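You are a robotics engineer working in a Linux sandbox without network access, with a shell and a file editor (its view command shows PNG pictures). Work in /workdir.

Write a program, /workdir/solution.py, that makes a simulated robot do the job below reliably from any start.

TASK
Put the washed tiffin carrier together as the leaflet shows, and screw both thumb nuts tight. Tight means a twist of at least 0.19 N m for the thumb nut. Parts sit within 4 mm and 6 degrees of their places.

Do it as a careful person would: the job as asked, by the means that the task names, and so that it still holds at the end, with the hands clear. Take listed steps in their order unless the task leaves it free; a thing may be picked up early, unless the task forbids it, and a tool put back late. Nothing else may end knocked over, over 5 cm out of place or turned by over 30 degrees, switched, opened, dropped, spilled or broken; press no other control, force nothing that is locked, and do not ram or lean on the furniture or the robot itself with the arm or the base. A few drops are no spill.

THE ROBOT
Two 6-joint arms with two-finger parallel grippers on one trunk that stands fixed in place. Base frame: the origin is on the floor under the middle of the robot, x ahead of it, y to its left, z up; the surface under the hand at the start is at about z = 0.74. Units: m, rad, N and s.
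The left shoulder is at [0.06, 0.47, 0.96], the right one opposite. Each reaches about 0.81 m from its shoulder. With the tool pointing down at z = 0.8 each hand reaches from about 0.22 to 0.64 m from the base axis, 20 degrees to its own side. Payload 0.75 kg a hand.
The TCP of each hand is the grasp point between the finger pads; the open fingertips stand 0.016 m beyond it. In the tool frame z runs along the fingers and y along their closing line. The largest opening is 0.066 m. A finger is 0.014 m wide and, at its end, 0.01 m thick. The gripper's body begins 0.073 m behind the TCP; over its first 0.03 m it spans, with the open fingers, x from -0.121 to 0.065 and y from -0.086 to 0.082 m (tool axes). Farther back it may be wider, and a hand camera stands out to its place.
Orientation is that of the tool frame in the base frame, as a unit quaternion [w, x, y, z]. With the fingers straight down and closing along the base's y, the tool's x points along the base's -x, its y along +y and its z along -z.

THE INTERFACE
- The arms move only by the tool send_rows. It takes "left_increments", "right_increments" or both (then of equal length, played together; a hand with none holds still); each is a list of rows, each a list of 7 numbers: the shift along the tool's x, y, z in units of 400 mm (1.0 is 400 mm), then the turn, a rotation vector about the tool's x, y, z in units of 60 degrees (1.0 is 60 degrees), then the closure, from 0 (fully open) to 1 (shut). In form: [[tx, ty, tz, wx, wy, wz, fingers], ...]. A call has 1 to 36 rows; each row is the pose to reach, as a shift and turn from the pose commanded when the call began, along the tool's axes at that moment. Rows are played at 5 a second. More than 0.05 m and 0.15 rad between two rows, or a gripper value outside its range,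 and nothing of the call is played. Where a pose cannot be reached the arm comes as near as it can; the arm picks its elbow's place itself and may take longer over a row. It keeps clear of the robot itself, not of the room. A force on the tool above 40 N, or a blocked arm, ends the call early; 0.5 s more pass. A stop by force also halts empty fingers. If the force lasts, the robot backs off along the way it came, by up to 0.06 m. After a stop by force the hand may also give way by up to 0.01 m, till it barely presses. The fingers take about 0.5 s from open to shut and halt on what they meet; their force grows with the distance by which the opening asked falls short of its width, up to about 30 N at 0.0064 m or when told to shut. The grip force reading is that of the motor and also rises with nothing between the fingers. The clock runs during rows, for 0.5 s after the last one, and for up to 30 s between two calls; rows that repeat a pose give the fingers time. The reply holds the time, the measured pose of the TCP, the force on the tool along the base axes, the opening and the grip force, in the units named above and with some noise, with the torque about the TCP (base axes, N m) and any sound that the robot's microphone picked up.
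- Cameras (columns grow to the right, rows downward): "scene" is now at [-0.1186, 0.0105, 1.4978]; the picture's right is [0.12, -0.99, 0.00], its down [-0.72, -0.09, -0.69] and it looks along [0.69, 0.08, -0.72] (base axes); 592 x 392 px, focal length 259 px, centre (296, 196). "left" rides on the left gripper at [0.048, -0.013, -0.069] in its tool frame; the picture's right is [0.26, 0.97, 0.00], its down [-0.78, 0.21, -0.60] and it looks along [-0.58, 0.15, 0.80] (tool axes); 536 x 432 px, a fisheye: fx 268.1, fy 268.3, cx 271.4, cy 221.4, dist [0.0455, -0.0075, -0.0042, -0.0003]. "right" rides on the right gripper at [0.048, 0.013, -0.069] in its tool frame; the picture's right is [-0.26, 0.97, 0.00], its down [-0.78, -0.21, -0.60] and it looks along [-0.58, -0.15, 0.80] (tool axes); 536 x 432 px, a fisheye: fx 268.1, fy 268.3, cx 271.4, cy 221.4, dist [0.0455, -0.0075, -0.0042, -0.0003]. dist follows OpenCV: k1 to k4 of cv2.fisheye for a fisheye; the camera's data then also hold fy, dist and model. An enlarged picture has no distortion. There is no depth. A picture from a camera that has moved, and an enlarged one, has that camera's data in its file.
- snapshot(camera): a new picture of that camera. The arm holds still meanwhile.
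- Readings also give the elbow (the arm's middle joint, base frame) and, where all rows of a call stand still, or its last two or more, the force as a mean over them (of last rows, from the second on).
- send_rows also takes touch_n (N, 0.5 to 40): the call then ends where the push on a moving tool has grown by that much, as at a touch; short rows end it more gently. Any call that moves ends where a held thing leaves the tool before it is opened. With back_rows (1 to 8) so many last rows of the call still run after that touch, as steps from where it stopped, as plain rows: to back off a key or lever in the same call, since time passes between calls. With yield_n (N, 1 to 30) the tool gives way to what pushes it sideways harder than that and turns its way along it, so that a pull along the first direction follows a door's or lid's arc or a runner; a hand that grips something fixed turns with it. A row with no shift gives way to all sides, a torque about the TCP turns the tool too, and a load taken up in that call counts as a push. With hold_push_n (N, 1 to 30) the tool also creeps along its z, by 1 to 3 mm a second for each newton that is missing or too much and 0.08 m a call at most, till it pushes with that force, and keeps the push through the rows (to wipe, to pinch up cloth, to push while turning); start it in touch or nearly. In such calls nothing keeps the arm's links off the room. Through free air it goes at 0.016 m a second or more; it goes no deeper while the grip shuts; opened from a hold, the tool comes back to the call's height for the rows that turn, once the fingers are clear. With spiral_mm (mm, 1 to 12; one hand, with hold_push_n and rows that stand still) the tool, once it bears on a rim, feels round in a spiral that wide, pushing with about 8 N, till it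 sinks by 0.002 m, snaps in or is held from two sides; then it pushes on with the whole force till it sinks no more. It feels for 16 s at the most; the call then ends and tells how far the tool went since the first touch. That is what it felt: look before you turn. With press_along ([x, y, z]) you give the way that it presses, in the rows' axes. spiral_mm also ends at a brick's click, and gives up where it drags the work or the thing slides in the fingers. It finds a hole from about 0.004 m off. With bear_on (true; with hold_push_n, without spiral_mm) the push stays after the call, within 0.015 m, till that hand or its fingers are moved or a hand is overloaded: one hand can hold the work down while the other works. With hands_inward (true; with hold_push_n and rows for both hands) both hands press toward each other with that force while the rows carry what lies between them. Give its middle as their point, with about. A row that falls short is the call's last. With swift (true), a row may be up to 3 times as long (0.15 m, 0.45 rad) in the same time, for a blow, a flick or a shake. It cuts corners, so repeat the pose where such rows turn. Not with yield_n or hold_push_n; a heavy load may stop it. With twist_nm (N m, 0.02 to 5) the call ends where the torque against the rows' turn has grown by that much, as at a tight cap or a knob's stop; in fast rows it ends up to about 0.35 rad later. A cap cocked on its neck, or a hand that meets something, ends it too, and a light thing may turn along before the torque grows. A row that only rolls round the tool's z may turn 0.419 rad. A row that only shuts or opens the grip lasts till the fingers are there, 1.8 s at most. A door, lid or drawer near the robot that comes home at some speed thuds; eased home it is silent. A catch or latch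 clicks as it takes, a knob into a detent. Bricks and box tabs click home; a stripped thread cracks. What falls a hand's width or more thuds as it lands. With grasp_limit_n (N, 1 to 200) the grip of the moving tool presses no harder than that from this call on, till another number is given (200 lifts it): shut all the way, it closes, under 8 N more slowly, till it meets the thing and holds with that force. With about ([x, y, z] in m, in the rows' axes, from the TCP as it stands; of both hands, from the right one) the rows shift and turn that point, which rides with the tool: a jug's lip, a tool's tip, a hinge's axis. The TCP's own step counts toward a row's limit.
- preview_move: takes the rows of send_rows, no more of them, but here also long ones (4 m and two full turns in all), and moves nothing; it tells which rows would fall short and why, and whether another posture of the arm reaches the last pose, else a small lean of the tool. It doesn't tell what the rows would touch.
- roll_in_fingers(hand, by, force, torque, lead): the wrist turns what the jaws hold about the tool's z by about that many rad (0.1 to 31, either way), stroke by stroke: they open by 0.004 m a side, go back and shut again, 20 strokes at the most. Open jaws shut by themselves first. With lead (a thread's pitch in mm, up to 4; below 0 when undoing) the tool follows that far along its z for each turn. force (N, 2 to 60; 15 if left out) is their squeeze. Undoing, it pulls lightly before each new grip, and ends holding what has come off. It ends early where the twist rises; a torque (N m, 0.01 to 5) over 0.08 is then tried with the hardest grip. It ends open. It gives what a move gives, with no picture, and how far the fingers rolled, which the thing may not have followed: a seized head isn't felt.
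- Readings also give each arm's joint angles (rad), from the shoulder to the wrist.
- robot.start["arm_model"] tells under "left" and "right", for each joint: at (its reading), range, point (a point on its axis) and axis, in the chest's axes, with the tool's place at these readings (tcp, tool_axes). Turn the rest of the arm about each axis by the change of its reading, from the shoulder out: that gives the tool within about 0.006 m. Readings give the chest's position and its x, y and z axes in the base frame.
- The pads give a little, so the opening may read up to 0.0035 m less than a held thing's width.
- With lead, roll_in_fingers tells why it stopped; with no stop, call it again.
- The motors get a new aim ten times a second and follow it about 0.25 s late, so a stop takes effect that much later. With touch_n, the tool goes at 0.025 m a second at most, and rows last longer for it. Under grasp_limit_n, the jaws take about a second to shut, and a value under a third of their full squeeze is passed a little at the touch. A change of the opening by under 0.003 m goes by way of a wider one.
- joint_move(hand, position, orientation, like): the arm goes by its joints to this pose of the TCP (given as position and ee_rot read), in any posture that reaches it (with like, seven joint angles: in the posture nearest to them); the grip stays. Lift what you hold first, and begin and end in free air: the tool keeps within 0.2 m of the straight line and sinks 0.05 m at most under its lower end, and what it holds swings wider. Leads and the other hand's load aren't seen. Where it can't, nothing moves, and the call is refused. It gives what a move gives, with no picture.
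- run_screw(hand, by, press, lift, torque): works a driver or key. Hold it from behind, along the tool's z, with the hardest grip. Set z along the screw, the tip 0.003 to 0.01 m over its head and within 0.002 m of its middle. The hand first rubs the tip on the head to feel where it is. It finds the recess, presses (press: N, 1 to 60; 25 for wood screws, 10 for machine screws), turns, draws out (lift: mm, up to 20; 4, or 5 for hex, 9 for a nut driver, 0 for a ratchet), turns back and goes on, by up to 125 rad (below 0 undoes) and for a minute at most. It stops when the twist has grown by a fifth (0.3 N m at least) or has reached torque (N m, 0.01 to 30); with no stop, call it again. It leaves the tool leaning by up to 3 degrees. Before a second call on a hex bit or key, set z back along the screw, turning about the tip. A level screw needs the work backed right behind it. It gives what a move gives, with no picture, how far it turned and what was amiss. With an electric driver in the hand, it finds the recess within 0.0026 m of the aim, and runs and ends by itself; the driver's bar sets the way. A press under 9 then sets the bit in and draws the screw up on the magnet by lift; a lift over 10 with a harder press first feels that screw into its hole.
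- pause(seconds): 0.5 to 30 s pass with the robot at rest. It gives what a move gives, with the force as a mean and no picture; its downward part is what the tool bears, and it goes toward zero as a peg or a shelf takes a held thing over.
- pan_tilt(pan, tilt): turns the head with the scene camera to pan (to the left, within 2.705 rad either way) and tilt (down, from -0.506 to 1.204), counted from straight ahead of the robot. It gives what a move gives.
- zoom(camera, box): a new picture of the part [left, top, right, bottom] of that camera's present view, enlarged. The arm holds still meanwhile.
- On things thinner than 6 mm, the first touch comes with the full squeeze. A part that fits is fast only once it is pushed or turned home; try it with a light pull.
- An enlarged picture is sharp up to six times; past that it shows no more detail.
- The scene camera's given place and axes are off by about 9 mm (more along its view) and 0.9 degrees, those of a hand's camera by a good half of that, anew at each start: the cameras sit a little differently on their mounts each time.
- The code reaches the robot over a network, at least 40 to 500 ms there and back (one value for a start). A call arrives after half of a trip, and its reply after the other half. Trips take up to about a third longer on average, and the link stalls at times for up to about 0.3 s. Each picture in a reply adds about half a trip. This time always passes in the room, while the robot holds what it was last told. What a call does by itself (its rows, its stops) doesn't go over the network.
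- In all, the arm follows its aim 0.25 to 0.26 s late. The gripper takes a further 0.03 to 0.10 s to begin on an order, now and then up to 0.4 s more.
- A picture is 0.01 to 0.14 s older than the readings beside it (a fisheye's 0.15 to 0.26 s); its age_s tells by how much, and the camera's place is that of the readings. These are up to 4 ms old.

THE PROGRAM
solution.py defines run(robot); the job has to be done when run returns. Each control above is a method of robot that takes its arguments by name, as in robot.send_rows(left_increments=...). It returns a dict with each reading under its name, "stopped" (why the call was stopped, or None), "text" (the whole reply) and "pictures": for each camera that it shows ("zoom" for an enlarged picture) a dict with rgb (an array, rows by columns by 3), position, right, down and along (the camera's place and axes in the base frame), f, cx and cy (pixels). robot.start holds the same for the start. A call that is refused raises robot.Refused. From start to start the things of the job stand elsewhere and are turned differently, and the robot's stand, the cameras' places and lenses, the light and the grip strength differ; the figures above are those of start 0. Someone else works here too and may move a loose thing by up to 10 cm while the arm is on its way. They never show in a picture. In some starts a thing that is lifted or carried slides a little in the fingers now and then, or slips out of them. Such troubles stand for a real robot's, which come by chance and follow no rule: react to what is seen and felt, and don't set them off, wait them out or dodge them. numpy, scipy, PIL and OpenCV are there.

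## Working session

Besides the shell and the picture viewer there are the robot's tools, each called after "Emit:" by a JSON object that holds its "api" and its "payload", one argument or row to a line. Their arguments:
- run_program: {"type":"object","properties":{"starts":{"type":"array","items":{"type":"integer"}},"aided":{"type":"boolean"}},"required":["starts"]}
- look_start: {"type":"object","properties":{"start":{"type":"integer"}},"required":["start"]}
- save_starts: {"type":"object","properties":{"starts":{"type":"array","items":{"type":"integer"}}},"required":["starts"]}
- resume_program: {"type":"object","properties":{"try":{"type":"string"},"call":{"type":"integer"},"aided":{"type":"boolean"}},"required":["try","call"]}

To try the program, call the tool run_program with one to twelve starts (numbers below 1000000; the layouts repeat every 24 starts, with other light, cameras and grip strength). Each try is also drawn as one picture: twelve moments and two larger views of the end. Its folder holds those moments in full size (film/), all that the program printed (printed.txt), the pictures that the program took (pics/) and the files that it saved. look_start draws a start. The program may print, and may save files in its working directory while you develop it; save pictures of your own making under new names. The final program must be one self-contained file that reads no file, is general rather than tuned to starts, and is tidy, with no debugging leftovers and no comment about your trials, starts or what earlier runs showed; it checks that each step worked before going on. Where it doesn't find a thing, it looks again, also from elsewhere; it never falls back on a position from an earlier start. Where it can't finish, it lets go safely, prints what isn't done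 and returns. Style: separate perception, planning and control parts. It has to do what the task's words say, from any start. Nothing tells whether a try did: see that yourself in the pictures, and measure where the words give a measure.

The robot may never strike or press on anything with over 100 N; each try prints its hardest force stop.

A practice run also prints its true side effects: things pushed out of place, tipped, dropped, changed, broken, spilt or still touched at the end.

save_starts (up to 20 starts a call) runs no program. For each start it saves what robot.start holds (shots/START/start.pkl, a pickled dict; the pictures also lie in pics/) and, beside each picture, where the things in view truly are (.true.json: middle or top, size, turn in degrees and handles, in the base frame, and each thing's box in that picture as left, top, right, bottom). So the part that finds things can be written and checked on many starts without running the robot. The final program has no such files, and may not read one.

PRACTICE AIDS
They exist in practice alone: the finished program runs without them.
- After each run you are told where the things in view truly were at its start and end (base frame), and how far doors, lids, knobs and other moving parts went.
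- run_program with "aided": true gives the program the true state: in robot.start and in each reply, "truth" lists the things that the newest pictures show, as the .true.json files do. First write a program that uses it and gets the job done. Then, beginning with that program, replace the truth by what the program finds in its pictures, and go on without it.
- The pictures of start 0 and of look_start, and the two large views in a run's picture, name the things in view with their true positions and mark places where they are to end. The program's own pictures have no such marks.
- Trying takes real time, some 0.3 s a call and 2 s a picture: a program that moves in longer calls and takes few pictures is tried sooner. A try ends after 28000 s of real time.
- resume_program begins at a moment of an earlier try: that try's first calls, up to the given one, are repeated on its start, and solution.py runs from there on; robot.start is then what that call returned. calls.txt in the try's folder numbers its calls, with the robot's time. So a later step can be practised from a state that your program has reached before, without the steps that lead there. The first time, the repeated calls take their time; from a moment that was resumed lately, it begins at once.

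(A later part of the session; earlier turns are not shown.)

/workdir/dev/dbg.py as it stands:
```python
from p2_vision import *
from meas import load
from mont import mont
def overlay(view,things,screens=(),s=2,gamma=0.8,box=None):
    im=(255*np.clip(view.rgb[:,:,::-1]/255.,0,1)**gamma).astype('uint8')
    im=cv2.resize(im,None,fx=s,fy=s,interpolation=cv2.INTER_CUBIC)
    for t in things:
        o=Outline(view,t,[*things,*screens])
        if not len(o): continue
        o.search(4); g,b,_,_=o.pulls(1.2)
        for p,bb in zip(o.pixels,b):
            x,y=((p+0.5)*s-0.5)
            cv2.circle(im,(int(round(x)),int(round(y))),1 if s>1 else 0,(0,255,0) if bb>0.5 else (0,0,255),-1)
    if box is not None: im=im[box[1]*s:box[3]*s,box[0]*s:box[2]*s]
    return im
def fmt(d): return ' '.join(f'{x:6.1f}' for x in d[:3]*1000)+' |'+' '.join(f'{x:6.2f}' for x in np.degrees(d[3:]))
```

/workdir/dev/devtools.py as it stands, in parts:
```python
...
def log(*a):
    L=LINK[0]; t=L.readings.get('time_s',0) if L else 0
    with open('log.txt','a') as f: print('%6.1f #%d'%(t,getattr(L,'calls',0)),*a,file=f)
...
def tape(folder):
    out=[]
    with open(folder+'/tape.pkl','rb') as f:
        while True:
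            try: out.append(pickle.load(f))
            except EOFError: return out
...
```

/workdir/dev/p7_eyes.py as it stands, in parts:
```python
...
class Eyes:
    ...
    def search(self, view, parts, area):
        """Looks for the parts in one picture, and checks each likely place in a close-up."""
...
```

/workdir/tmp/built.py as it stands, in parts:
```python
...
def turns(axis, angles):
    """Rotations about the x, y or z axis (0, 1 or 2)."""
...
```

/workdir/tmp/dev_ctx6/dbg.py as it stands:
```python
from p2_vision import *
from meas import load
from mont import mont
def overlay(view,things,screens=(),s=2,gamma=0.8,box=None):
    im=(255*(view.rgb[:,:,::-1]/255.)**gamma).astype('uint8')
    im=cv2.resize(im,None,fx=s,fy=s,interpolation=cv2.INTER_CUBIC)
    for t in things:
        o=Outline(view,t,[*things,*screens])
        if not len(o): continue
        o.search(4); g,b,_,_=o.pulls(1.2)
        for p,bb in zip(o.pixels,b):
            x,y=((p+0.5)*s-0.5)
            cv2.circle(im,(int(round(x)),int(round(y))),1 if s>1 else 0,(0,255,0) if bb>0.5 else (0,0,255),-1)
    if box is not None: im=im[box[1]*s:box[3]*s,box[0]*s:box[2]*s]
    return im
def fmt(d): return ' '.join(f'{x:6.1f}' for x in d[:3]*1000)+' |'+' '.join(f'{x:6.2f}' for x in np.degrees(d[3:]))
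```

```bash
cd /workdir; cat dev/st.py; cat dev/devtools.py; ls runs | tail -20; cat dev/tp.sh
```

```text
import os; os.environ['OMP_NUM_THREADS']=os.environ['OPENBLAS_NUM_THREADS']='1'
import sys,time,pickle; from p9_job import *; from dbg import fmt,overlay
np.set_printoptions(linewidth=200,suppress=True,precision=3)
def at(run,call):
    """The job as it stood at a checkpoint, on the tape."""
    os.makedirs('/workdir/tmp/st',exist_ok=True); os.chdir('/workdir/tmp/st'); R=DEV.Replay('/workdir/runs/'+run); job=Job(R); DEV.JOB[0]=None
    DEV.restore(job,pickle.load(open(f'/workdir/runs/{run}/state{call}.pkl','rb'))); seek(job,call); job.ready=True; return job
def seek(job,call):
    R=job.link.robot; R.i=job.link.calls=call
    for n,a,r in R.T[1:call+1]: job.link.readings.update({k:v for k,v in r.items() if k!='pictures'})
def why(job,part,place,lift=LIFT,top=6):
    S=job.scene; P=job.planner; g=grasps_for(part.kind); c=P._hold_costs((place@g.poses)[None],np.array([lift]))[:,0]+g.costs/2; ob=Obstacles(S,S.solids(part))
    print(part.name,place[:3,3].round(3),'axis',place[:3,2].round(2),'reachable',np.isfinite(c).sum(1))
    for a,arm in enumerate(job.arms):
        ks=np.argsort(c[a])[:np.isfinite(c[a]).sum()]
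        cr=np.array([P._crowding(arm,ob,Node(place,part.shape),place@g.poses[k],g.openings[k],lift,False) for k in ks])
        print(' ',arm.name,'clear',np.isfinite(cr).sum(),[(int(k),round(float(c[a,k]),2),round(float(x),2),round(tilt_of(place@g.poses[k]@pose(rotation=DOWN))/DEG)) for k,x in zip(ks,cr) if np.isfinite(x)][:top])
        rows=[]
        for k,x in zip(ks,cr):
            if np.isinf(x):
                sol=arm.solids(arm.joints_for(np.array([place@g.poses[k],backed_off(place@g.poses[k])])),g.openings[k])
                L=[(getattr(o,'name','furn'),round(min(clearance(n,o) for n in sol)*1000)) for o in S.solids(part)]; L=[l for l in L if l[1]<5]
                fl=round(min((apply(n.pose,n.shape.skin)[:,2]-S.level(apply(n.pose,n.shape.skin),0.002)).min() for n in sol)*1000)
                rows.append((-min([l[1] for l in L]+[fl]),int(k),round(tilt_of(place@g.poses[k]@pose(rotation=DOWN))/DEG),L,fl))
        for r in sorted(rows)[:3]: print('     ',r[1:])
import os,cv2,numpy as np,time,pickle
from dbg import overlay,fmt
N=[0]; LINK=[None]; SHOW=[True]
def log(*a):
    L=LINK[0]; t=L.readings.get('time_s',0) if L else 0
    with open('log.txt','a') as f: print('%6.1f #%d'%(t,getattr(L,'calls',0)),*a,file=f)
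def show(view,things,screens,tag):
    if not SHOW[0]: return
    N[0]+=1; os.makedirs('ov',exist_ok=True)
    cv2.imwrite(f'ov/{N[0]:03d}_{tag}.jpg',overlay(view,things,screens,s=2 if view.size[0]<700 else 1),[1,88]); log('   picture',N[0])
def truth(name,zmin=0,near=None):
    L=LINK[0]
    for t in L.readings.get('truth',[]) or []:
        if name in t['name'] and t['centre'][2]>zmin and (near is None or np.linalg.norm(near[:3,3]-t['centre'])<(0.12 if name=='frame' else 0.055)): log('   truth',t['name'],t['centre'],t.get('yaw'),t.get('tilt'),t.get('foot_top_z'))
TROUBLES=[0,5]
def troubled():
    TROUBLES[0]+=1
    if TROUBLES[0]>=TROUBLES[1]: raise End('too many troubles')
def state(job):
    S=job.scene
    return dict(parts=[{k:v for k,v in vars(p).items() if k not in('kind','shape')} for p in S.parts],order=[S.parts.index(t) for t in S.tins],board=S.board.pose,trunk=S.trunk.pose,leaflet=S.leaflet.pose,whole=job.eyes.whole,nuts=[S.parts.index(t) for t in S.nuts],
        arms=[{k:(S.parts.index(v) if k=='held' and v else v) for k,v in vars(a).items() if k!='link'} for a in job.arms],calls=job.link.calls,readings={k:v for k,v in job.link.readings.items() if k in('arm_model','chest position','pictures')})
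JOB=[None]
def dump(tag,**info):
    """Appends the state before a perception step to states.pkl."""
    job=JOB[0]
    if job is None or not SHOW[0]: return
    st=state(job); st['whole']=job.eyes.whole.camera.pose; st['readings']=None; S=job.scene
    ix=lambda v:[ix(x) for x in v] if isinstance(v,(list,tuple)) else S.parts.index(v) if any(v is p for p in S.parts) else job.arms.index(v) if any(v is a for a in job.arms) else v
    with open('states.pkl','ab') as f: pickle.dump((tag,job.link.calls,{k:ix(v) for k,v in info.items()},st),f)
def states(folder):
    with open(folder+'/states.pkl','rb') as f:
        while True:
            try: yield pickle.load(f)
            except EOFError: return
def checkpoint(job):
    job.eyes.whole._maps={}
    pickle.dump(state(job),open(f'state{job.link.calls}.pkl','wb')); log('checkpoint',job.link.calls,time.strftime('%H:%M:%S'),'cpu %.0f'%time.process_time())
def restore(job,st):
    S=job.scene; S.trunk.pose=st.get('trunk',S.trunk.pose); S.board.pose=st['board']; S.leaflet.pose=st['leaflet']; job.eyes.whole=st['whole']; job.eyes.whole.name='scene'; job.link.calls=st['calls']
    for p,d in zip(S.parts,st['parts']): vars(p).update(d)
    S.tins=[S.parts[i] for i in st['order']]; S.nuts=[S.parts[i] for i in st['nuts']]
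    for a,d in zip(job.arms,st['arms']):
        vars(a).update(d)
        if d['held'] is not None: a.held=S.parts[d['held']]
class Recorder:
    """Wraps the robot and writes every reply to tape.pkl."""
    def __init__(s,robot):
        s.robot=robot; s.Refused=robot.Refused; s.start=robot.start; s.f=open('tape.pkl','wb'); s.put('start',{},robot.start)
    def put(s,name,args,r):
        r=dict(r); r['pictures']={k:dict(p,rgb=cv2.imencode('.png',np.asarray(p['rgb']))[1]) for k,p in (r.get('pictures') or {}).items()}
        pickle.dump((name,args,r),s.f); s.f.flush()
    def __getattr__(s,name):
        def call(**a):
            r=getattr(s.robot,name)(**a); s.put(name,a,r); return r
        return call
def tape(folder):
    out=[]
    with open(folder+'/tape.pkl','rb') as f:
        while True:
            try: out.append(pickle.load(f))
            except EOFError: return out
def unpack(r): return dict(r,pictures={k:dict(p,rgb=cv2.imdecode(p['rgb'],1)) for k,p in r['pictures'].items()})
class End(BaseException): pass
class Replay:
    class Refused(Exception): pass
    def __init__(s,folder,first=0,last=10**9):
        s.T=tape(folder); s.start=dict(unpack(s.T[0][2])); s.i=first; s.last=min(last,len(s.T)-1)
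        for n,a,r in s.T[1:first+1]: s.start.update({k:v for k,v in r.items() if k!='pictures'})
    def __getattr__(s,name):
        def call(**a):
            s.i+=1
            if s.i>s.last: raise End('end of tape')
            n,_,r=s.T[s.i]
            if n!=name: raise End(f'tape has {n} at {s.i}, asked {name}')
            return unpack(r)
        return call
def resume(Job,robot,folder,call,first=None):
    st=pickle.load(open(f'/workdir/runs/{folder}/state{call}.pkl','rb')); R=Recorder(robot)
    now=dict(robot.start); R.start=dict(now,**{k:v for k,v in Replay('/workdir/runs/'+(first or folder)).start.items()})
    job=Job(R); job.link.readings.update(now); restore(job,st); return job
026_start39
027_start0
027_start1
027_start2
027_start3
028_start0
028_start1
029_start0
029_start1
029_start2
030_start0
030_start3
031_start25
031_start31
031_start35
031_start37
031_start48
031_start50
031_start54
031_start63
#!/bin/bash
# tp.sh layouts... : runs t_plan on two cores
export OMP_NUM_THREADS=1 OPENBLAS_NUM_THREADS=1; cd /workdir/dev
printf '%s\n' "$@" | xargs -P 2 -I{} sh -c 'timeout 400 python3 t_plan.py {} 2>&1 | tail -14'
```

```bash
cd /workdir; cat dev/strokes.py dev/turns.py dev/ramp.py; cat dev/fake.py | head -150; cat dev/t_plan.py
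```

```text
import sys,re
for run in sys.argv[1:]:
    print('####',run); on=False; last=None; L=open('/workdir/runs/%s/log.txt'%run).read().split('\n')
    for i,l in enumerate(L):
        if '===== tighten' in l: on=True; print(l)
        if not on: continue
        if 'TROUBLE' in l: print(l[:150])
        if ' stroke ' in l:
            m=re.search(r'\] (-?[\d.]+) \d+ \[',L[i+1]); a=float(m.group(1)) if m else None
            d='' if last is None or a is None else '%4.0f'%(-((a-last+180)%360-180))
            print('  ',l[7:].replace('friction','f'),'turn',d, L[i+1].split('nut')[-1][:24]); last=a
        elif 'truth thumb nut' in l and ' stack ' in L[i-1]:
            last=float(re.search(r'\] (-?[\d.]+) \d+ \[',l).group(1))
import sys,numpy as np, devtools as D
for run in sys.argv[1:]:
    T=D.tape('/workdir/runs/'+run); st={}
    for i,(n,a,r) in enumerate(T):
        tr=r.get('truth') or []
        fr=[t for t in tr if t['name']=='carrier frame']
        if not fr: continue
        fr=fr[0]
        for t in tr:
            if t['name']=='thumb nut' and 0.92<t['centre'][2]<0.9345 and np.hypot(*(np.array(t['centre'][:2])-fr['centre'][:2]))<0.08:
                side='L' if t['centre'][1]>fr['centre'][1] else 'R'; yaw=t['yaw']-fr['yaw']
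                s=st.setdefault(side,dict(yaw=yaw,total=0,marks=[],z=None))
                d=-((yaw-s['yaw']+330)%360-330); s['total']+=d; s['yaw']=yaw
                z=(round(t['centre'][2]*1000)+round(t['foot_top_z'][0]*1000)+8.5)/2
                if z!=s['z']: s['marks'].append((i,z-900,round(s['total']/360,2))); s['z']=z
    for k,s in st.items(): print(run,k,'total %.2f'%(s['total']/360),' '.join('%d:%.2f@%.2f'%m for m in s['marks'] if m[1]<28.3)[:230])
import sys,numpy as np, devtools as D
from scipy.spatial.transform import Rotation
import cv2
runs=sys.argv[1:]; ims=[]
for run in runs:
    T=D.tape('/workdir/runs/'+run); st={}; P={'L':[],'R':[]}
    for i,(n,a,r) in enumerate(T):
        tr=r.get('truth') or []
        fr=[t for t in tr if t['name']=='carrier frame']
        if not fr: continue
        fr=fr[0]
        for t in tr:
            if t['name']=='thumb nut' and 0.92<t['centre'][2]<0.9345 and np.hypot(*(np.array(t['centre'][:2])-fr['centre'][:2]))<0.08:
                side='L' if t['centre'][1]>fr['centre'][1] else 'R'; yaw=t['yaw']-fr['yaw']; h='left' if side=='L' else 'right'
                s=st.setdefault(side,dict(yaw=yaw,total=0))
                s['total']+=-((yaw-s['yaw']+330)%360-330); s['yaw']=yaw
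                if n=='send_rows' and h+'_increments' in a and a[h+'_increments'][-1][6]>0.95 and abs(a[h+'_increments'][-1][5])>0.01:
                    w,x,y,z=r[h+'_ee_rot']; tw=-Rotation.from_quat([x,y,z,w]).as_matrix()[:,2]@r[h+'_wrist_torque']
                    P[side].append((s['total']/360,tw,i))
    im=np.full((170,1300,3),255,np.uint8); X=lambda t:int((t-4.7)*480)+20; Y=lambda v:int(160-v*260)
    for t in np.arange(4.8,7.4,.2): cv2.line(im,(X(t),0),(X(t),160),(225,)*3); cv2.putText(im,'%.1f'%t,(X(t)-10,169),0,.35,(0,0,0))
    for v in np.arange(0,.6,.1): cv2.line(im,(20,Y(v)),(1300,Y(v)),(225,)*3); cv2.putText(im,'%.1f'%v,(0,Y(v)+3),0,.33,(0,0,0))
    for j,(k,c) in enumerate((('L',(0,0,255)),('R',(255,0,0)))):
        p=[(X(a),Y(b)) for a,b,_ in P[k]]
        for q in p: cv2.circle(im,q,2,c,-1)
        if p: cv2.polylines(im,[np.array(p)],0,c); cv2.putText(im,'%s %s from #%d'%(run,k,P[k][0][2]),(120,14+14*j),0,.4,c)
    ims.append(im)
cv2.imwrite('/workdir/tmp/ramp.png',np.vstack(ims))
import pickle,glob,json,cv2,numpy as np
def data(s): return pickle.load(open(glob.glob(f'/workdir/runs/01[23]_start{s}/data.pkl')[0],'rb'))
class Fake:
    """Serves scene pictures from the saved survey pictures."""
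    class Refused(Exception): pass
    def __init__(s,n):
        s.start=pickle.load(open(f'/workdir/shots/{n}/start.pkl','rb')); s.D=data(n); s.n=0
        s.truth=json.load(open(f'/workdir/shots/{n}/pics/000_scene.true.json'))['things']
    def pan_tilt(s,**k): return {'pictures':{}}
    def snapshot(s,camera): s.n+=1; return {'pictures':{'scene':s.D['whole']}}
    def zoom(s,camera,box):
        s.n+=1; w=s.D['whole']; k=min(592/(box[2]-box[0]),392/(box[3]-box[1])); W,H=round((box[2]-box[0])*k),round((box[3]-box[1])*k)
        p=dict(w,f=w['f']*k,cx=(w['cx']-box[0])*k,cy=(w['cy']-box[1])*k); out=None
        for q in sorted([w]+s.D['tiles']+[z for _,z in s.D['zooms']],key=lambda q:q['f']):
            r=p['f']/q['f']; M=np.array([[r,0,p['cx']-0.5-r*(q['cx']-0.5)],[0,r,p['cy']-0.5-r*(q['cy']-0.5)]])
            src=cv2.GaussianBlur(q['rgb'],(0,0),0.4/r) if r<0.8 else q['rgb']
            im=cv2.warpAffine(src,M,(W,H),flags=cv2.INTER_CUBIC,borderMode=cv2.BORDER_REPLICATE); m=cv2.warpAffine(np.ones(q['rgb'].shape[:2],'uint8'),M,(W,H),flags=cv2.INTER_NEAREST)>0
            out=im if out is None else np.where(m[...,None],im,out)
        p['rgb']=out; return {'pictures':{'zoom':p}}
import sys,time,io,contextlib; from fake import *; from p9_job import *; from dbg import *
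NAMES={'carrier frame':FRAME,'food tin':TIN,'tin lid':LID,'carrying handle':HANDLE,'thumb nut':NUT}
def truth_scene(s,S):
    R=Fake(s)
    T=list(R.D['truth']); T+=[t for t in R.truth if all(norm(np.subtract(t['centre'],u['centre']))>0.01 for u in T)]
    for t in T:
        c=np.array(t['centre'],float); yaw=t.get('yaw',0)*DEG
        if 'board' in t['name']: S.board.pose=upright(c[0],c[1],0.75,wrap(yaw,np.pi/2))
        if 'leaflet' in t['name']: S.leaflet.pose=upright(c[0],c[1],0.74,wrap(yaw,np.pi/2))
        k=NAMES.get(t['name'])
        if k is None: continue
        p=[p for p in S.parts if p.kind is k and p.pose is None][0]; Rm=rot(EZ*yaw)
        if t['tilt']>5: Rm=rot(EY*np.pi/2)@rot(EZ*np.pi/2) if k is HANDLE else rot(-EY*t['tilt']*DEG)@rot(-EZ*np.pi/2)
        p.pose=pose(c-Rm[:,2]*t['size'][2]/2,Rm)
    if S.leaflet.pose is None: S.leaflet.pose=upright(0.78,S.board.pose[1,3],0.74)
    S.set_order(S.tins)
class Kin(Fake):
    def __init__(s,n): super().__init__(n); s.job=None; s.rows=0
    def joint_move(s,**k): return {'stopped':None}
def play(self,commands,closures=None,**o):
    L=self.link; L.robot.rows+=len(commands); c=commands[-1]; q=self.linkage.joints(c); t=self.linkage.tool(q-self.SAG*self.linkage.weight(q,self.error.load))
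    assert self.linkage.room(self.linkage.joints(commands)).min()>-0.05,'out of range'
    x,y,z,w=Rotation.from_matrix(t[:3,:3]).as_quat(); L.readings[self.name+'_position']=t[:3,3]; L.readings[self.name+'_ee_rot']=[w,x,y,z]; self.command=c
    if closures is not None: self.closure=closures[-1]
    w=(1-self.closure)*WIDEST; L.readings[self.name+'_gripper_width']=w if w>0.001 else W[0]
    L.readings[self.name+'_wrist_torque']=[0,0,0.5*(w<0.001)]
    if self.held: self.held.pose=self.pose@self.in_hand
W=[0.005]; p_tilt=lambda n:n.kind is not NUT or tilt_of(n.pose)>0.1
Arm.play=play; Eyes.observe=lambda s,arms,focus=(),head=False:[1.0]*len(focus); DEV.checkpoint=lambda j:0; DEV.log=lambda *a:0
def examine(s,arm,part):
    W[0]={NUT:0.0245,LID:0.0225,HANDLE:0.01}.get(part.kind,0.005); return True
Eyes.examine=examine
def see(s,arms,nut): s.scene.follow_frame()
Job.see_stack=see
_take=Job.approach
def take(s,part,plan):
    t=_take(s,part,plan); TAKES.append('%s%s:%.1f'%(part.name[0].upper() if not t.seats else part.name[0],t.arm.name[0],t.cost)); return t
Job.approach=take; TAKES=[]
if __name__=='__main__':
  for s in map(int,sys.argv[1:]):
    R=Kin(s%24); job=Job(R); S=job.scene; truth_scene(s%24,S); t=time.time()
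    if s>=24:
        g=np.random.default_rng(s); N=upright(*g.normal(0,[0.009,0.005,0,0.8*DEG]))
        for n in [S.board,S.leaflet,S.trunk]+S.parts: n.pose=N@n.pose
        S.trunk.pose=shifted(S.trunk.pose,EX*g.normal(0.003,0.003))
        for n in S.parts: n.pose=shifted(n.pose,g.normal(0,[0.001,0.001,0.0005*(p_tilt(n))]))
        for a in job.arms: a.error.weights=g.normal(size=len(a.error.weights))*0.8; a.error.weights[9:15]=np.r_[N[:3,3],0,0,yaw_of(N)]/a.error.DEVIATIONS[9:15]
    for a in job.arms: a.fix_command(); a.follow(a.joints_for(parking(a)[None]))
    buf=io.StringIO(); res='ok'
    with contextlib.redirect_stdout(buf):
        try: job.assemble(); job.withdraw()
        except Trouble as e: res='FAIL %s (%d undone)'%(e,len(job.left_undone()))
    if res!='ok':
        from st import why
        p=[p for p in S.sequence() if not p.seated][0]; why(job,p,p.pose); print('stopovers',job.planner.stopovers(p)[::len(p.kind.stances(30*DEG,True)),:2,3].round(2).tolist())
    out=buf.getvalue(); open(f'/workdir/tmp/plan{s}.txt','w').write(out); import re
    P=[(l.split()[1][0],len(re.findall(r'\(\d, ',l)),max(map(float,re.findall(r'float64\(([\d.]+)',l)))) for l in out.split('\n') if l.startswith('   take')]
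    print(s,res,'%ds rows %d'%(time.time()-t,R.rows),S.frame.pose[:2,3].round(2),round(wrap(yaw_of(S.frame.pose)-np.pi/2,np.pi)/DEG),' '.join(TAKES),flush=True); TAKES.clear()
```

```bash
cd /workdir/dev; python ramp.py 031_start54 031_start48 031_start35 031_start37 031_start31 031_start25; python turns.py 031_start54 031_start48 031_start35 031_start37 031_start31 031_start25
```

```text
031_start54 R total 6.00 355:28.25@4.85 390:28.25@4.85 549:28.25@4.96 558:27.75@5.33 559:28.25@5.37 562:27.75@5.49 608:27.25@5.92 615:27.75@6.00 621:27.25@6.00
031_start54 L total 6.25 473:28.25@4.85 484:27.75@5.37 504:27.25@5.93 616:25.75@6.25 618:26.25@6.25 619:26.75@6.25 621:27.25@6.25
031_start48 R total 6.09 304:28.25@4.81 389:28.25@4.81 419:28.25@4.81 422:28.25@4.81 425:28.25@4.81 431:28.25@4.81 434:28.25@4.81 448:28.25@4.81 451:28.25@4.81 454:28.25@4.81 474:28.25@4.81 497:27.75@5.29 498:28.25@5.34 500:27.75@5.42 522:27.25@5.98
031_start48 L total 6.24 388:28.25@4.81 406:28.25@4.81 417:28.25@4.90 427:27.75@5.37 445:27.25@5.84
031_start35 R total 6.05 338:28.25@4.85 614:27.75@5.37 636:27.25@5.89
031_start35 L total 6.24 498:28.25@4.84 537:27.75@5.36 548:27.25@5.83 556:27.75@5.88 557:27.25@5.92
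031_start37 L total 6.14 517:28.25@4.99 527:27.75@5.46 546:27.25@5.99 590:27.75@6.14 591:27.25@6.14
031_start37 R total 6.27 406:28.25@4.84 445:27.75@5.33 457:27.25@5.83
031_start31 L total 4.79 412:28.25@4.78 414:28.25@4.79 420:28.25@4.79 422:28.25@4.79 440:28.25@4.78 449:28.25@4.79 519:28.25@4.78 535:28.25@4.78
031_start31 R total 7.24 449:28.25@4.84 487:27.75@5.30 500:27.25@5.83 522:26.75@6.34 536:26.25@6.82 561:26.75@7.24
031_start25 L total 4.83 353:28.25@4.79 376:28.25@4.79 385:28.25@4.79 439:28.25@4.79 446:28.25@4.79 469:28.25@4.79 474:28.25@4.79 478:28.25@4.79 497:28.25@4.79 504:28.25@4.79 509:28.25@4.79
031_start25 R total 7.15 409:28.25@4.82 450:27.75@5.39 451:28.25@5.44 452:27.75@5.49 459:27.25@5.82 477:26.75@6.34 488:26.25@6.81 496:26.75@6.86 499:26.25@6.99 505:26.75@7.17 506:26.25@7.17 514:26.75@7.17
```

View /workdir/tmp/ramp.png

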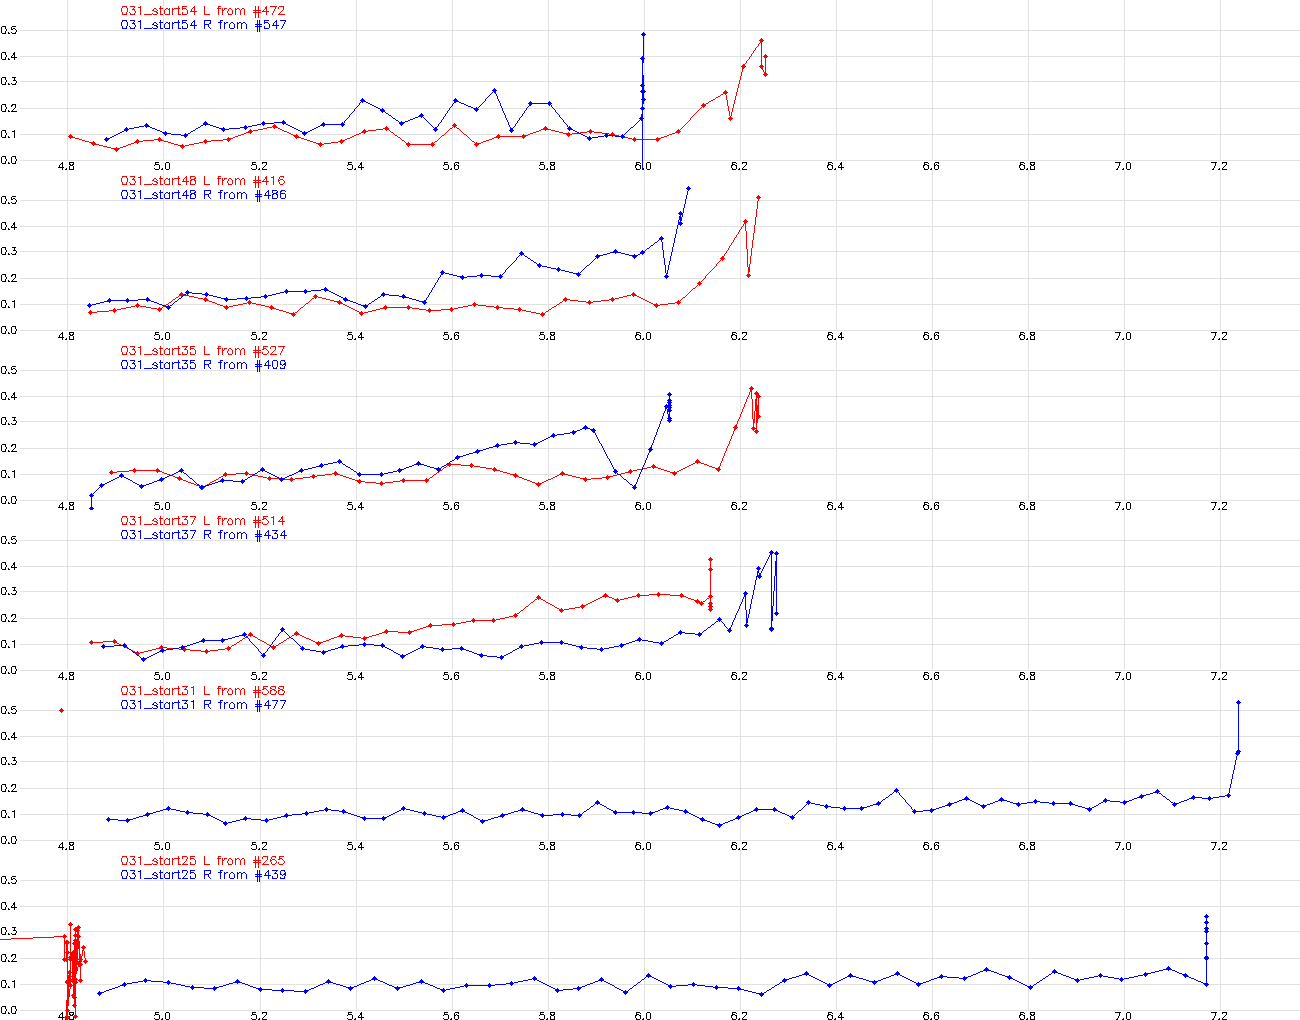

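```bash
cd /workdir/dev; cat tr2.py; python - <<'E'
import devtools as D, numpy as np
for run in ('031_start31','031_start48'):
    T=D.tape('/workdir/runs/'+run); last=None
    print(run)
    for i,(n,a,r) in enumerate(T):
        tr=r.get('truth') or []
        if i<380: continue
        row=[]
        for nm in ('carrier frame','food tin','tin lid','carrying handle'):
            for t in sorted([t for t in tr if t['name']==nm],key=lambda t:t['centre'][2]):
                row.append('%s %.0f/%.0f t%s'%(nm.split()[1][:3],t['centre'][2]*1000,t['foot_top_z'][0]*1000,t['tilt']))
        s=' | '.join(row)
        if len(row)==6 and s!=last: print(i,s); last=s
print([t for t in tr if 'nut' in t['name'] or 'handle' in t['name']])
E
```

```text
import sys,pickle,numpy as np
import devtools as D
run=sys.argv[1]; lo,hi=int(sys.argv[2]),int(sys.argv[3])
T=D.tape('/workdir/runs/'+run); last=None
print([t for t in T[hi][2]['truth'] if 'nut' in t['name']][:1])
for i in range(lo,hi+1):
    n,a,r=T[i]
    row=[]
    for t in r.get('truth') or []:
        if any(k in t['name'] for k in('frame','tin','handle','nut')) and 'leaflet' not in t['name']:
            z=t['centre'][2]; row.append('%s %d,%d,%d[%d %d]t%d'%(t['name'].split()[-1][:3],*[round(v*1000) for v in t['centre'][:2]],round(z*1000)%100,round(t['foot_top_z'][0]*1000)%100,round(t['foot_top_z'][1]*1000)%100,t['tilt']))
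    s=' | '.join(row)
    if s!=last and n=='send_rows': print(i,s); last=s
031_start31
380 fra 841/750 t0 | tin 783/756 t0 | tin 833/806 t0 | tin 883/856 t0 | lid 921/905 t0 | han 951/915 t0
389 fra 841/750 t0 | tin 784/756 t0 | tin 834/806 t0 | tin 884/856 t0 | lid 921/905 t0 | han 951/915 t0
394 fra 841/750 t0 | tin 783/756 t0 | tin 833/806 t0 | tin 883/856 t0 | lid 921/905 t0 | han 951/915 t0
477 fra 841/750 t0 | tin 784/756 t0 | tin 834/806 t0 | tin 884/856 t0 | lid 921/905 t0 | han 951/915 t0
481 fra 841/750 t0 | tin 783/756 t0 | tin 833/806 t0 | tin 883/856 t0 | lid 921/905 t0 | han 951/915 t0
483 fra 841/750 t0 | tin 784/756 t0 | tin 834/806 t0 | tin 884/856 t0 | lid 921/905 t0 | han 951/915 t0
487 fra 841/750 t0 | tin 783/756 t0 | tin 833/806 t0 | tin 883/856 t0 | lid 921/905 t0 | han 951/915 t0
489 fra 841/750 t0 | tin 784/756 t0 | tin 834/806 t0 | tin 884/856 t0 | lid 921/905 t0 | han 951/915 t0
490 fra 841/750 t0 | tin 783/756 t0 | tin 833/806 t0 | tin 883/856 t0 | lid 921/905 t0 | han 951/915 t0
492 fra 841/750 t0 | tin 784/756 t0 | tin 834/806 t0 | tin 884/856 t0 | lid 921/905 t0 | han 951/915 t0
493 fra 841/750 t0 | tin 783/756 t0 | tin 833/806 t0 | tin 883/856 t0 | lid 921/905 t0 | han 951/915 t0
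498 fra 841/750 t0 | tin 784/756 t0 | tin 834/806 t0 | tin 884/856 t0 | lid 921/905 t0 | han 951/915 t0
500 fra 841/750 t0 | tin 783/756 t0 | tin 833/806 t0 | tin 883/856 t0 | lid 921/905 t0 | han 951/915 t0
512 fra 841/750 t0 | tin 784/756 t0 | tin 834/806 t0 | tin 884/856 t0 | lid 921/905 t0 | han 951/915 t0
513 fra 841/750 t0 | tin 783/756 t0 | tin 833/806 t0 | tin 883/856 t0 | lid 921/905 t0 | han 951/915 t0
518 fra 841/750 t0 | tin 784/756 t0 | tin 833/806 t0 | tin 883/856 t0 | lid 921/905 t0 | han 951/915 t0
519 fra 841/750 t0 | tin 783/756 t0 | tin 833/806 t0 | tin 883/856 t0 | lid 921/905 t0 | han 951/914 t0
521 fra 841/750 t0 | tin 784/756 t0 | tin 834/806 t0 | tin 884/856 t0 | lid 921/905 t0 | han 951/914 t1
522 fra 841/750 t0 | tin 784/756 t0 | tin 834/806 t0 | tin 883/856 t0 | lid 921/905 t0 | han 951/914 t1
523 fra 841/750 t0 | tin 783/756 t0 | tin 833/806 t0 | tin 883/856 t0 | lid 921/905 t0 | han 951/914 t1
524 fra 841/750 t0 | tin 784/756 t0 | tin 834/806 t0 | tin 884/856 t0 | lid 921/905 t0 | han 951/914 t1
525 fra 841/750 t0 | tin 783/756 t0 | tin 833/806 t0 | tin 883/856 t0 | lid 921/905 t0 | han 951/914 t1
527 fra 841/750 t0 | tin 784/756 t0 | tin 834/806 t0 | tin 884/856 t0 | lid 921/905 t0 | han 951/914 t1
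529 fra 841/750 t0 | tin 783/756 t0 | tin 833/806 t0 | tin 883/856 t0 | lid 921/905 t0 | han 951/914 t1
530 fra 841/750 t0 | tin 784/756 t0 | tin 834/806 t0 | tin 884/856 t0 | lid 921/905 t0 | han 951/914 t1
531 fra 841/750 t0 | tin 783/756 t0 | tin 833/806 t0 | tin 883/856 t0 | lid 921/904 t0 | han 951/914 t1
534 fra 841/750 t0 | tin 783/756 t0 | tin 833/806 t0 | tin 883/855 t0 | lid 921/904 t0 | han 951/914 t1
544 fra 841/750 t0 | tin 783/756 t0 | tin 833/805 t0 | tin 883/855 t0 | lid 921/904 t0 | han 951/914 t1
547 fra 841/750 t0 | tin 784/756 t0 | tin 834/805 t0 | tin 884/855 t0 | lid 921/904 t0 | han 951/914 t1
549 fra 841/750 t0 | tin 784/756 t0 | tin 833/805 t0 | tin 883/855 t0 | lid 921/904 t0 | han 951/914 t1
550 fra 841/750 t0 | tin 783/755 t0 | tin 833/805 t0 | tin 883/855 t0 | lid 921/904 t1 | han 951/914 t1
552 fra 841/750 t0 | tin 783/755 t0 | tin 833/805 t0 | tin 883/855 t0 | lid 921/904 t1 | han 951/913 t1
556 fra 841/750 t0 | tin 784/755 t0 | tin 833/805 t0 | tin 883/855 t0 | lid 921/904 t1 | han 951/913 t1
557 fra 841/750 t0 | tin 784/755 t0 | tin 833/805 t0 | tin 883/855 t0 | lid 921/904 t1 | han 951/914 t1
558 fra 841/750 t0 | tin 783/755 t0 | tin 833/805 t0 | tin 883/855 t0 | lid 921/904 t1 | han 951/913 t1
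561 fra 841/750 t0 | tin 784/756 t1 | tin 834/806 t1 | tin 884/855 t1 | lid 921/904 t1 | han 951/914 t1
584 fra 841/750 t0 | tin 784/756 t1 | tin 834/805 t1 | tin 884/855 t1 | lid 921/904 t1 | han 951/914 t1
585 fra 841/750 t0 | tin 784/756 t1 | tin 834/806 t1 | tin 884/855 t1 | lid 921/904 t1 | han 951/914 t1
031_start48
380 fra 841/750 t0 | tin 783/756 t0 | tin 833/806 t0 | tin 883/856 t0 | lid 921/905 t0 | han 951/915 t0
416 fra 841/750 t0 | tin 784/756 t0 | tin 834/806 t0 | tin 884/856 t0 | lid 921/905 t0 | han 951/915 t0
422 fra 841/750 t0 | tin 783/756 t0 | tin 833/806 t0 | tin 883/856 t0 | lid 921/905 t0 | han 951/915 t0
424 fra 841/750 t0 | tin 784/756 t0 | tin 834/806 t0 | tin 884/856 t0 | lid 921/905 t0 | han 951/915 t0
426 fra 841/750 t0 | tin 783/756 t0 | tin 833/806 t0 | tin 883/856 t0 | lid 921/905 t0 | han 951/915 t0
430 fra 841/750 t0 | tin 784/756 t0 | tin 834/806 t0 | tin 884/856 t0 | lid 921/905 t0 | han 951/915 t0
437 fra 841/750 t0 | tin 783/756 t0 | tin 833/806 t0 | tin 883/856 t0 | lid 921/905 t0 | han 951/915 t0
446 fra 841/750 t0 | tin 784/756 t0 | tin 834/806 t0 | tin 884/856 t0 | lid 921/905 t0 | han 951/915 t0
448 fra 841/750 t0 | tin 783/756 t0 | tin 833/806 t0 | tin 883/856 t0 | lid 921/905 t0 | han 951/915 t0
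449 fra 841/750 t0 | tin 784/756 t0 | tin 834/806 t0 | tin 884/856 t0 | lid 921/905 t0 | han 951/915 t0
451 fra 841/750 t0 | tin 783/756 t0 | tin 833/806 t0 | tin 883/856 t0 | lid 921/905 t0 | han 951/915 t0
452 fra 841/750 t0 | tin 784/756 t0 | tin 834/806 t0 | tin 884/856 t0 | lid 921/905 t0 | han 951/915 t1
454 fra 841/750 t0 | tin 784/756 t0 | tin 834/806 t0 | tin 884/856 t0 | lid 921/905 t0 | han 951/915 t0
455 fra 841/750 t0 | tin 784/756 t0 | tin 834/806 t0 | tin 884/856 t0 | lid 921/905 t0 | han 951/915 t1
456 fra 841/750 t0 | tin 784/756 t0 | tin 833/806 t0 | tin 884/856 t0 | lid 921/905 t0 | han 951/915 t1
458 fra 841/750 t0 | tin 784/756 t0 | tin 834/806 t0 | tin 884/856 t0 | lid 921/905 t0 | han 951/914 t1
478 fra 841/750 t0 | tin 784/756 t0 | tin 834/806 t0 | tin 884/856 t0 | lid 921/905 t0 | han 951/915 t1
482 fra 841/750 t0 | tin 784/756 t0 | tin 834/806 t0 | tin 884/856 t0 | lid 921/905 t0 | han 951/914 t1
487 fra 841/750 t0 | tin 784/756 t0 | tin 834/806 t0 | tin 884/856 t0 | lid 921/905 t0 | han 951/914 t0
488 fra 841/750 t0 | tin 784/756 t0 | tin 834/806 t0 | tin 884/856 t0 | lid 921/905 t0 | han 951/915 t0
494 fra 841/750 t0 | tin 784/756 t0 | tin 834/806 t0 | tin 884/856 t0 | lid 921/905 t0 | han 951/914 t0
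495 fra 841/750 t0 | tin 784/756 t0 | tin 834/806 t0 | tin 884/856 t0 | lid 921/905 t0 | han 951/915 t0
507 fra 841/750 t0 | tin 784/756 t0 | tin 834/806 t0 | tin 883/856 t0 | lid 921/905 t0 | han 951/915 t0
509 fra 841/750 t0 | tin 784/756 t0 | tin 833/806 t0 | tin 883/856 t0 | lid 921/905 t0 | han 951/915 t0
513 fra 841/750 t0 | tin 783/756 t0 | tin 833/806 t0 | tin 883/856 t0 | lid 921/905 t0 | han 951/915 t0
516 fra 841/750 t0 | tin 784/756 t0 | tin 833/806 t0 | tin 883/856 t0 | lid 921/905 t0 | han 951/915 t0
517 fra 841/750 t0 | tin 783/756 t0 | tin 833/806 t0 | tin 883/856 t0 | lid 921/905 t0 | han 951/915 t0
518 fra 841/750 t0 | tin 784/756 t0 | tin 834/806 t0 | tin 884/856 t0 | lid 921/905 t0 | han 951/915 t0
522 fra 841/750 t0 | tin 784/756 t0 | tin 834/806 t0 | tin 883/856 t0 | lid 921/905 t0 | han 951/915 t0
523 fra 841/750 t0 | tin 784/756 t0 | tin 833/806 t0 | tin 883/856 t0 | lid 921/905 t0 | han 951/915 t0
524 fra 841/750 t0 | tin 783/756 t0 | tin 833/806 t0 | tin 883/856 t0 | lid 921/905 t0 | han 951/915 t0
[{'name': 'carrying handle', 'centre': [0.36, 0.029, 0.951], 'size': [0.172, 0.026, 0.072], 'yaw': -100.0, 'tilt': 0, 'foot_top_z': [0.915, 0.987]}, {'name': 'thumb nut', 'centre': [0.346, -0.044, 0.927], 'size': [0.026, 0.026, 0.017], 'yaw': -48.0, 'tilt': 0, 'foot_top_z': [0.919, 0.936]}, {'name': 'thumb nut', 'centre': [0.372, 0.101, 0.927], 'size': [0.026, 0.026, 0.017], 'yaw': -145.0, 'tilt': 0, 'foot_top_z': [0.919, 0.936]}]
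```

```bash
cd /workdir/dev; python - <<'E'
import devtools as D, numpy as np, re
from scipy.spatial.transform import Rotation
for run in ('031_start54','031_start48','031_start35','031_start37','031_start31','031_start25'):
    T=D.tape('/workdir/runs/'+run); st={}; turns={'L':{},'R':{}}; F={'left':[], 'right':[]}; per={'L':[],'R':[]}
    for i,(n,a,r) in enumerate(T):
        tr=r.get('truth') or []
        fr=[t for t in tr if t['name']=='carrier frame']
        if not fr: continue
        fr=fr[0]
        for t in tr:
            if t['name']=='thumb nut' and 0.92<t['centre'][2]<0.9345 and np.hypot(*(np.array(t['centre'][:2])-fr['centre'][:2]))<0.08:
                side='L' if t['centre'][1]>fr['centre'][1] else 'R'; yaw=t['yaw']-fr['yaw']; h='left' if side=='L' else 'right'
                s=st.setdefault(side,dict(yaw=yaw,total=0))
                s['total']+=-((yaw-s['yaw']+330)%360-330); s['yaw']=yaw; turns[side][i]=s['total']/360
                if n=='send_rows' and h+'_increments' in a and a[h+'_increments'][-1][6]>0.95 and abs(a[h+'_increments'][-1][5])>0.01: F[h].append(r[h+'_finger_force'])
                if n=='send_rows' and h+'_increments' in a and len(a[h+'_increments'])>25 and abs(np.array(a[h+'_increments'])[:,5]).max()>0.3 and np.ptp(np.array(a[h+'_increments'])[:,6])>.1: per[side].append(round(s['total']/360,2))
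    print(run,'force',{k:round(np.median(v),1) for k,v in F.items() if v}); print('   ',per)
    L=open('/workdir/runs/%s/log.txt'%run).read().split('\n'); out=[]
    for j,l in enumerate(L):
        m=re.search(r'#(\d+) stack .* nut z ([\d.]+)',l)
        if m and 'thumb nut' in L[j+1]:
            c=eval(re.search(r'\[.*?\]',L[j+1]).group(0)); f=eval(re.search(r'\[.*?\]',L[j+2]).group(0)) if 'frame' in L[j+2] else None
            if not f: continue
            side='L' if c[1]>f[1] else 'R'; i=int(m.group(1)); k=max([k for k in turns[side] if k<=i],default=None)
            if k: out.append('%s%.1f:%+.1f'%(side,turns[side][k],float(m.group(2))-(175-turns[side][k])))
    print('   ',' '.join(out))
E
```

```text
031_start54 force {'left': np.float64(33.0), 'right': np.float64(32.9)}
    {'L': [0.41, 0.95, 1.36, 1.91, 2.32, 2.87, 3.27, 3.81, 4.22, 4.76], 'R': [0.41, 0.96, 1.37, 1.93, 2.34, 2.9, 3.32, 3.88, 4.29, 4.85]}
    R0.0:-0.2 R0.0:-0.2 R1.0:-0.4 R1.9:-0.4 R2.9:-0.3 R3.9:-0.3 R3.9:-0.1 R4.8:+0.0 L-0.0:-0.2 L-0.0:-0.2 L0.9:-0.5 L1.9:-0.4 L2.9:-0.8 L3.8:-0.8 L4.8:-1.0 R4.8:-0.3 R4.8:-0.8 L4.8:-1.0 L4.8:-0.8 L5.8:-1.1 L6.2:-0.8 L6.2:-0.3 L6.2:-0.8 R4.8:-1.1 R4.8:-1.5 R5.8:-0.9 L6.3:-0.0 L6.3:-0.2 R5.8:-0.5 R5.8:-0.8 L6.2:-0.2 L6.2:-0.3 L6.2:-0.2 L6.2:-0.3 R6.0:-0.6 R6.0:-0.7 R6.0:-0.7
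031_start48 force {'left': np.float64(33.1), 'right': np.float64(33.0)}
    {'L': [0.4, 0.95, 1.36, 1.91, 2.32, 2.87, 3.29, 3.84, 4.24, 4.81], 'R': [0.4, 0.95, 1.36, 1.92, 2.33, 2.87, 3.2, 3.48, 3.84, 4.16, 4.44, 4.81]}
    R-0.0:-0.4 R-0.0:-0.2 R0.9:-0.5 R1.9:-0.3 R2.9:-0.5 R3.8:-0.6 R4.8:-0.4 L0.0:-0.5 L0.0:-0.3 L1.0:-0.3 L1.9:-0.5 L2.9:-0.5 L3.8:-0.5 L4.8:-0.8 R4.8:-0.7 R4.8:-0.5 L4.8:-0.5 L4.8:-1.6 L5.8:-1.6 L6.2:-1.1 L6.2:-0.2 L6.2:-0.3 R4.8:-0.8 R4.8:-1.3 R5.8:-1.0 R6.0:-0.9 L6.2:+0.2 L6.2:+0.0 R6.0:-0.4 R6.0:-0.9 R6.1:-0.7
031_start35 force {'left': np.float64(25.2), 'right': np.float64(25.0)}
    {'L': [0.41, 0.96, 1.38, 1.93, 2.35, 2.91, 3.32, 3.88, 4.29, 4.84], 'R': [0.41, 0.96, 1.38, 1.93, 2.34, 2.9, 3.31, 3.87, 4.29, 4.85]}
    R0.0:-0.5 R0.0:-0.5 R1.0:-0.4 R1.9:-0.4 R2.9:-0.2 R3.9:-0.2 R4.8:-0.5 L0.0:-0.3 L0.0:-0.3 L1.0:-0.5 L1.9:-0.6 L2.9:-0.5 L2.9:-0.8 L3.9:-0.4 L4.8:-0.3 R4.8:-0.4 R4.8:-0.9 L4.8:-0.7 L4.8:-2.1 L5.8:-1.9 L6.2:-0.2 L6.2:-0.8 L6.2:-1.0 R4.8:-0.5 R4.8:-1.0 R5.8:-1.2 R5.9:-1.1 L6.2:-0.7 L6.2:-0.6 R5.9:-0.1 R5.9:-1.2 R6.1:-0.9
031_start37 force {'left': np.float64(31.1), 'right': np.float64(31.0)}
    {'L': [0.41, 0.95, 1.37, 1.92, 2.34, 2.89, 3.3, 3.85, 4.25, 4.81], 'R': [0.32, 0.6, 0.96, 1.28, 1.56, 1.93, 2.25, 2.53, 2.9, 3.22, 3.5, 3.87, 4.19, 4.47, 4.84]}
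    L0.0:-0.6 L0.0:-0.5 L0.9:-0.5 L1.9:-0.4 L2.9:-0.1 L3.9:-0.1 L4.8:-0.5 R0.0:-0.6 R0.0:-0.7 R1.0:-1.1 R1.9:-1.1 R2.9:-1.1 R3.9:-1.1 R4.8:-0.9 L4.8:-0.4 L4.8:-0.3 R4.8:-0.8 R4.8:-1.6 R5.8:-1.5 R6.3:-1.4 R6.3:-1.1 R6.3:-1.4 L4.8:-0.7 L4.8:-1.3 L5.8:-0.5 L6.0:-1.1 R6.3:-0.7 R6.3:-1.0 L6.0:-0.3 L6.0:-1.2 L6.1:-0.9
031_start31 force {'left': np.float64(33.0), 'right': np.float64(33.1)}
    {'L': [0.4, 0.95, 1.36, 1.9, 2.31, 2.85, 3.27, 3.83, 4.24, 4.78], 'R': [0.32, 0.6, 0.97, 1.29, 1.57, 1.94, 2.26, 2.54, 2.91, 3.23, 3.52, 3.88, 4.2, 4.47, 4.84]}
    L0.0:-0.4 L0.0:-0.6 L0.9:-0.5 L1.9:-0.6 L2.9:-0.4 L3.8:-0.4 L4.8:-0.7 R0.0:-0.9 R0.0:-0.9 R1.0:-0.9 R1.9:-0.9 R2.9:-0.9 R3.9:-0.9 R4.8:-0.8 L4.8:-0.4 L4.8:-0.5 R4.8:-0.5 R4.8:-1.1 R5.8:-0.9 R6.8:-0.8 R7.2:-0.4 R7.2:-0.4 R7.2:-0.5 L4.8:-1.1 L4.8:-2.0 L4.8:-1.5
031_start25 force {'left': np.float64(24.0), 'right': np.float64(23.9)}
    {'L': [0.39, 0.95, 1.37, 1.93, 2.24, 2.52, 2.88, 3.29, 3.83, 4.23, 4.79], 'R': [0.41, 0.97, 1.38, 1.93, 2.34, 2.9, 3.31, 3.86, 4.26, 4.82]}
    L0.0:-0.6 L0.0:-0.6 L0.9:-1.1 L1.9:-1.1 L2.9:-1.1 L3.8:-1.1 L4.8:-0.8 R0.0:-0.3 R0.0:-0.4 R1.0:-0.6 R1.9:-0.4 R2.9:-0.4 R3.9:-0.4 R4.8:-0.3 L4.8:-0.4 L4.8:-0.2 R4.8:-1.2 R4.8:-1.2 R5.8:-0.9 R6.8:-1.2 R7.2:-0.2 R7.2:+0.3 R7.2:+0.1 L4.8:-0.6 L4.8:-1.5 L4.8:-0.8 R7.2:+0.2 R7.2:+0.6 L4.8:-0.5 L4.8:-0.9 R7.2:+0.1 R7.2:-0.0 L4.8:-0.9 L4.8:-1.2 L4.8:-1.2 R7.2:-0.1 R7.2:-0.2 L4.8:-0.8 L4.8:-2.3 L4.8:-0.7 R7.2:+0.1 R7.2:+0.2 L4.8:-1.0 L4.8:-1.7 L4.8:-1.3
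```

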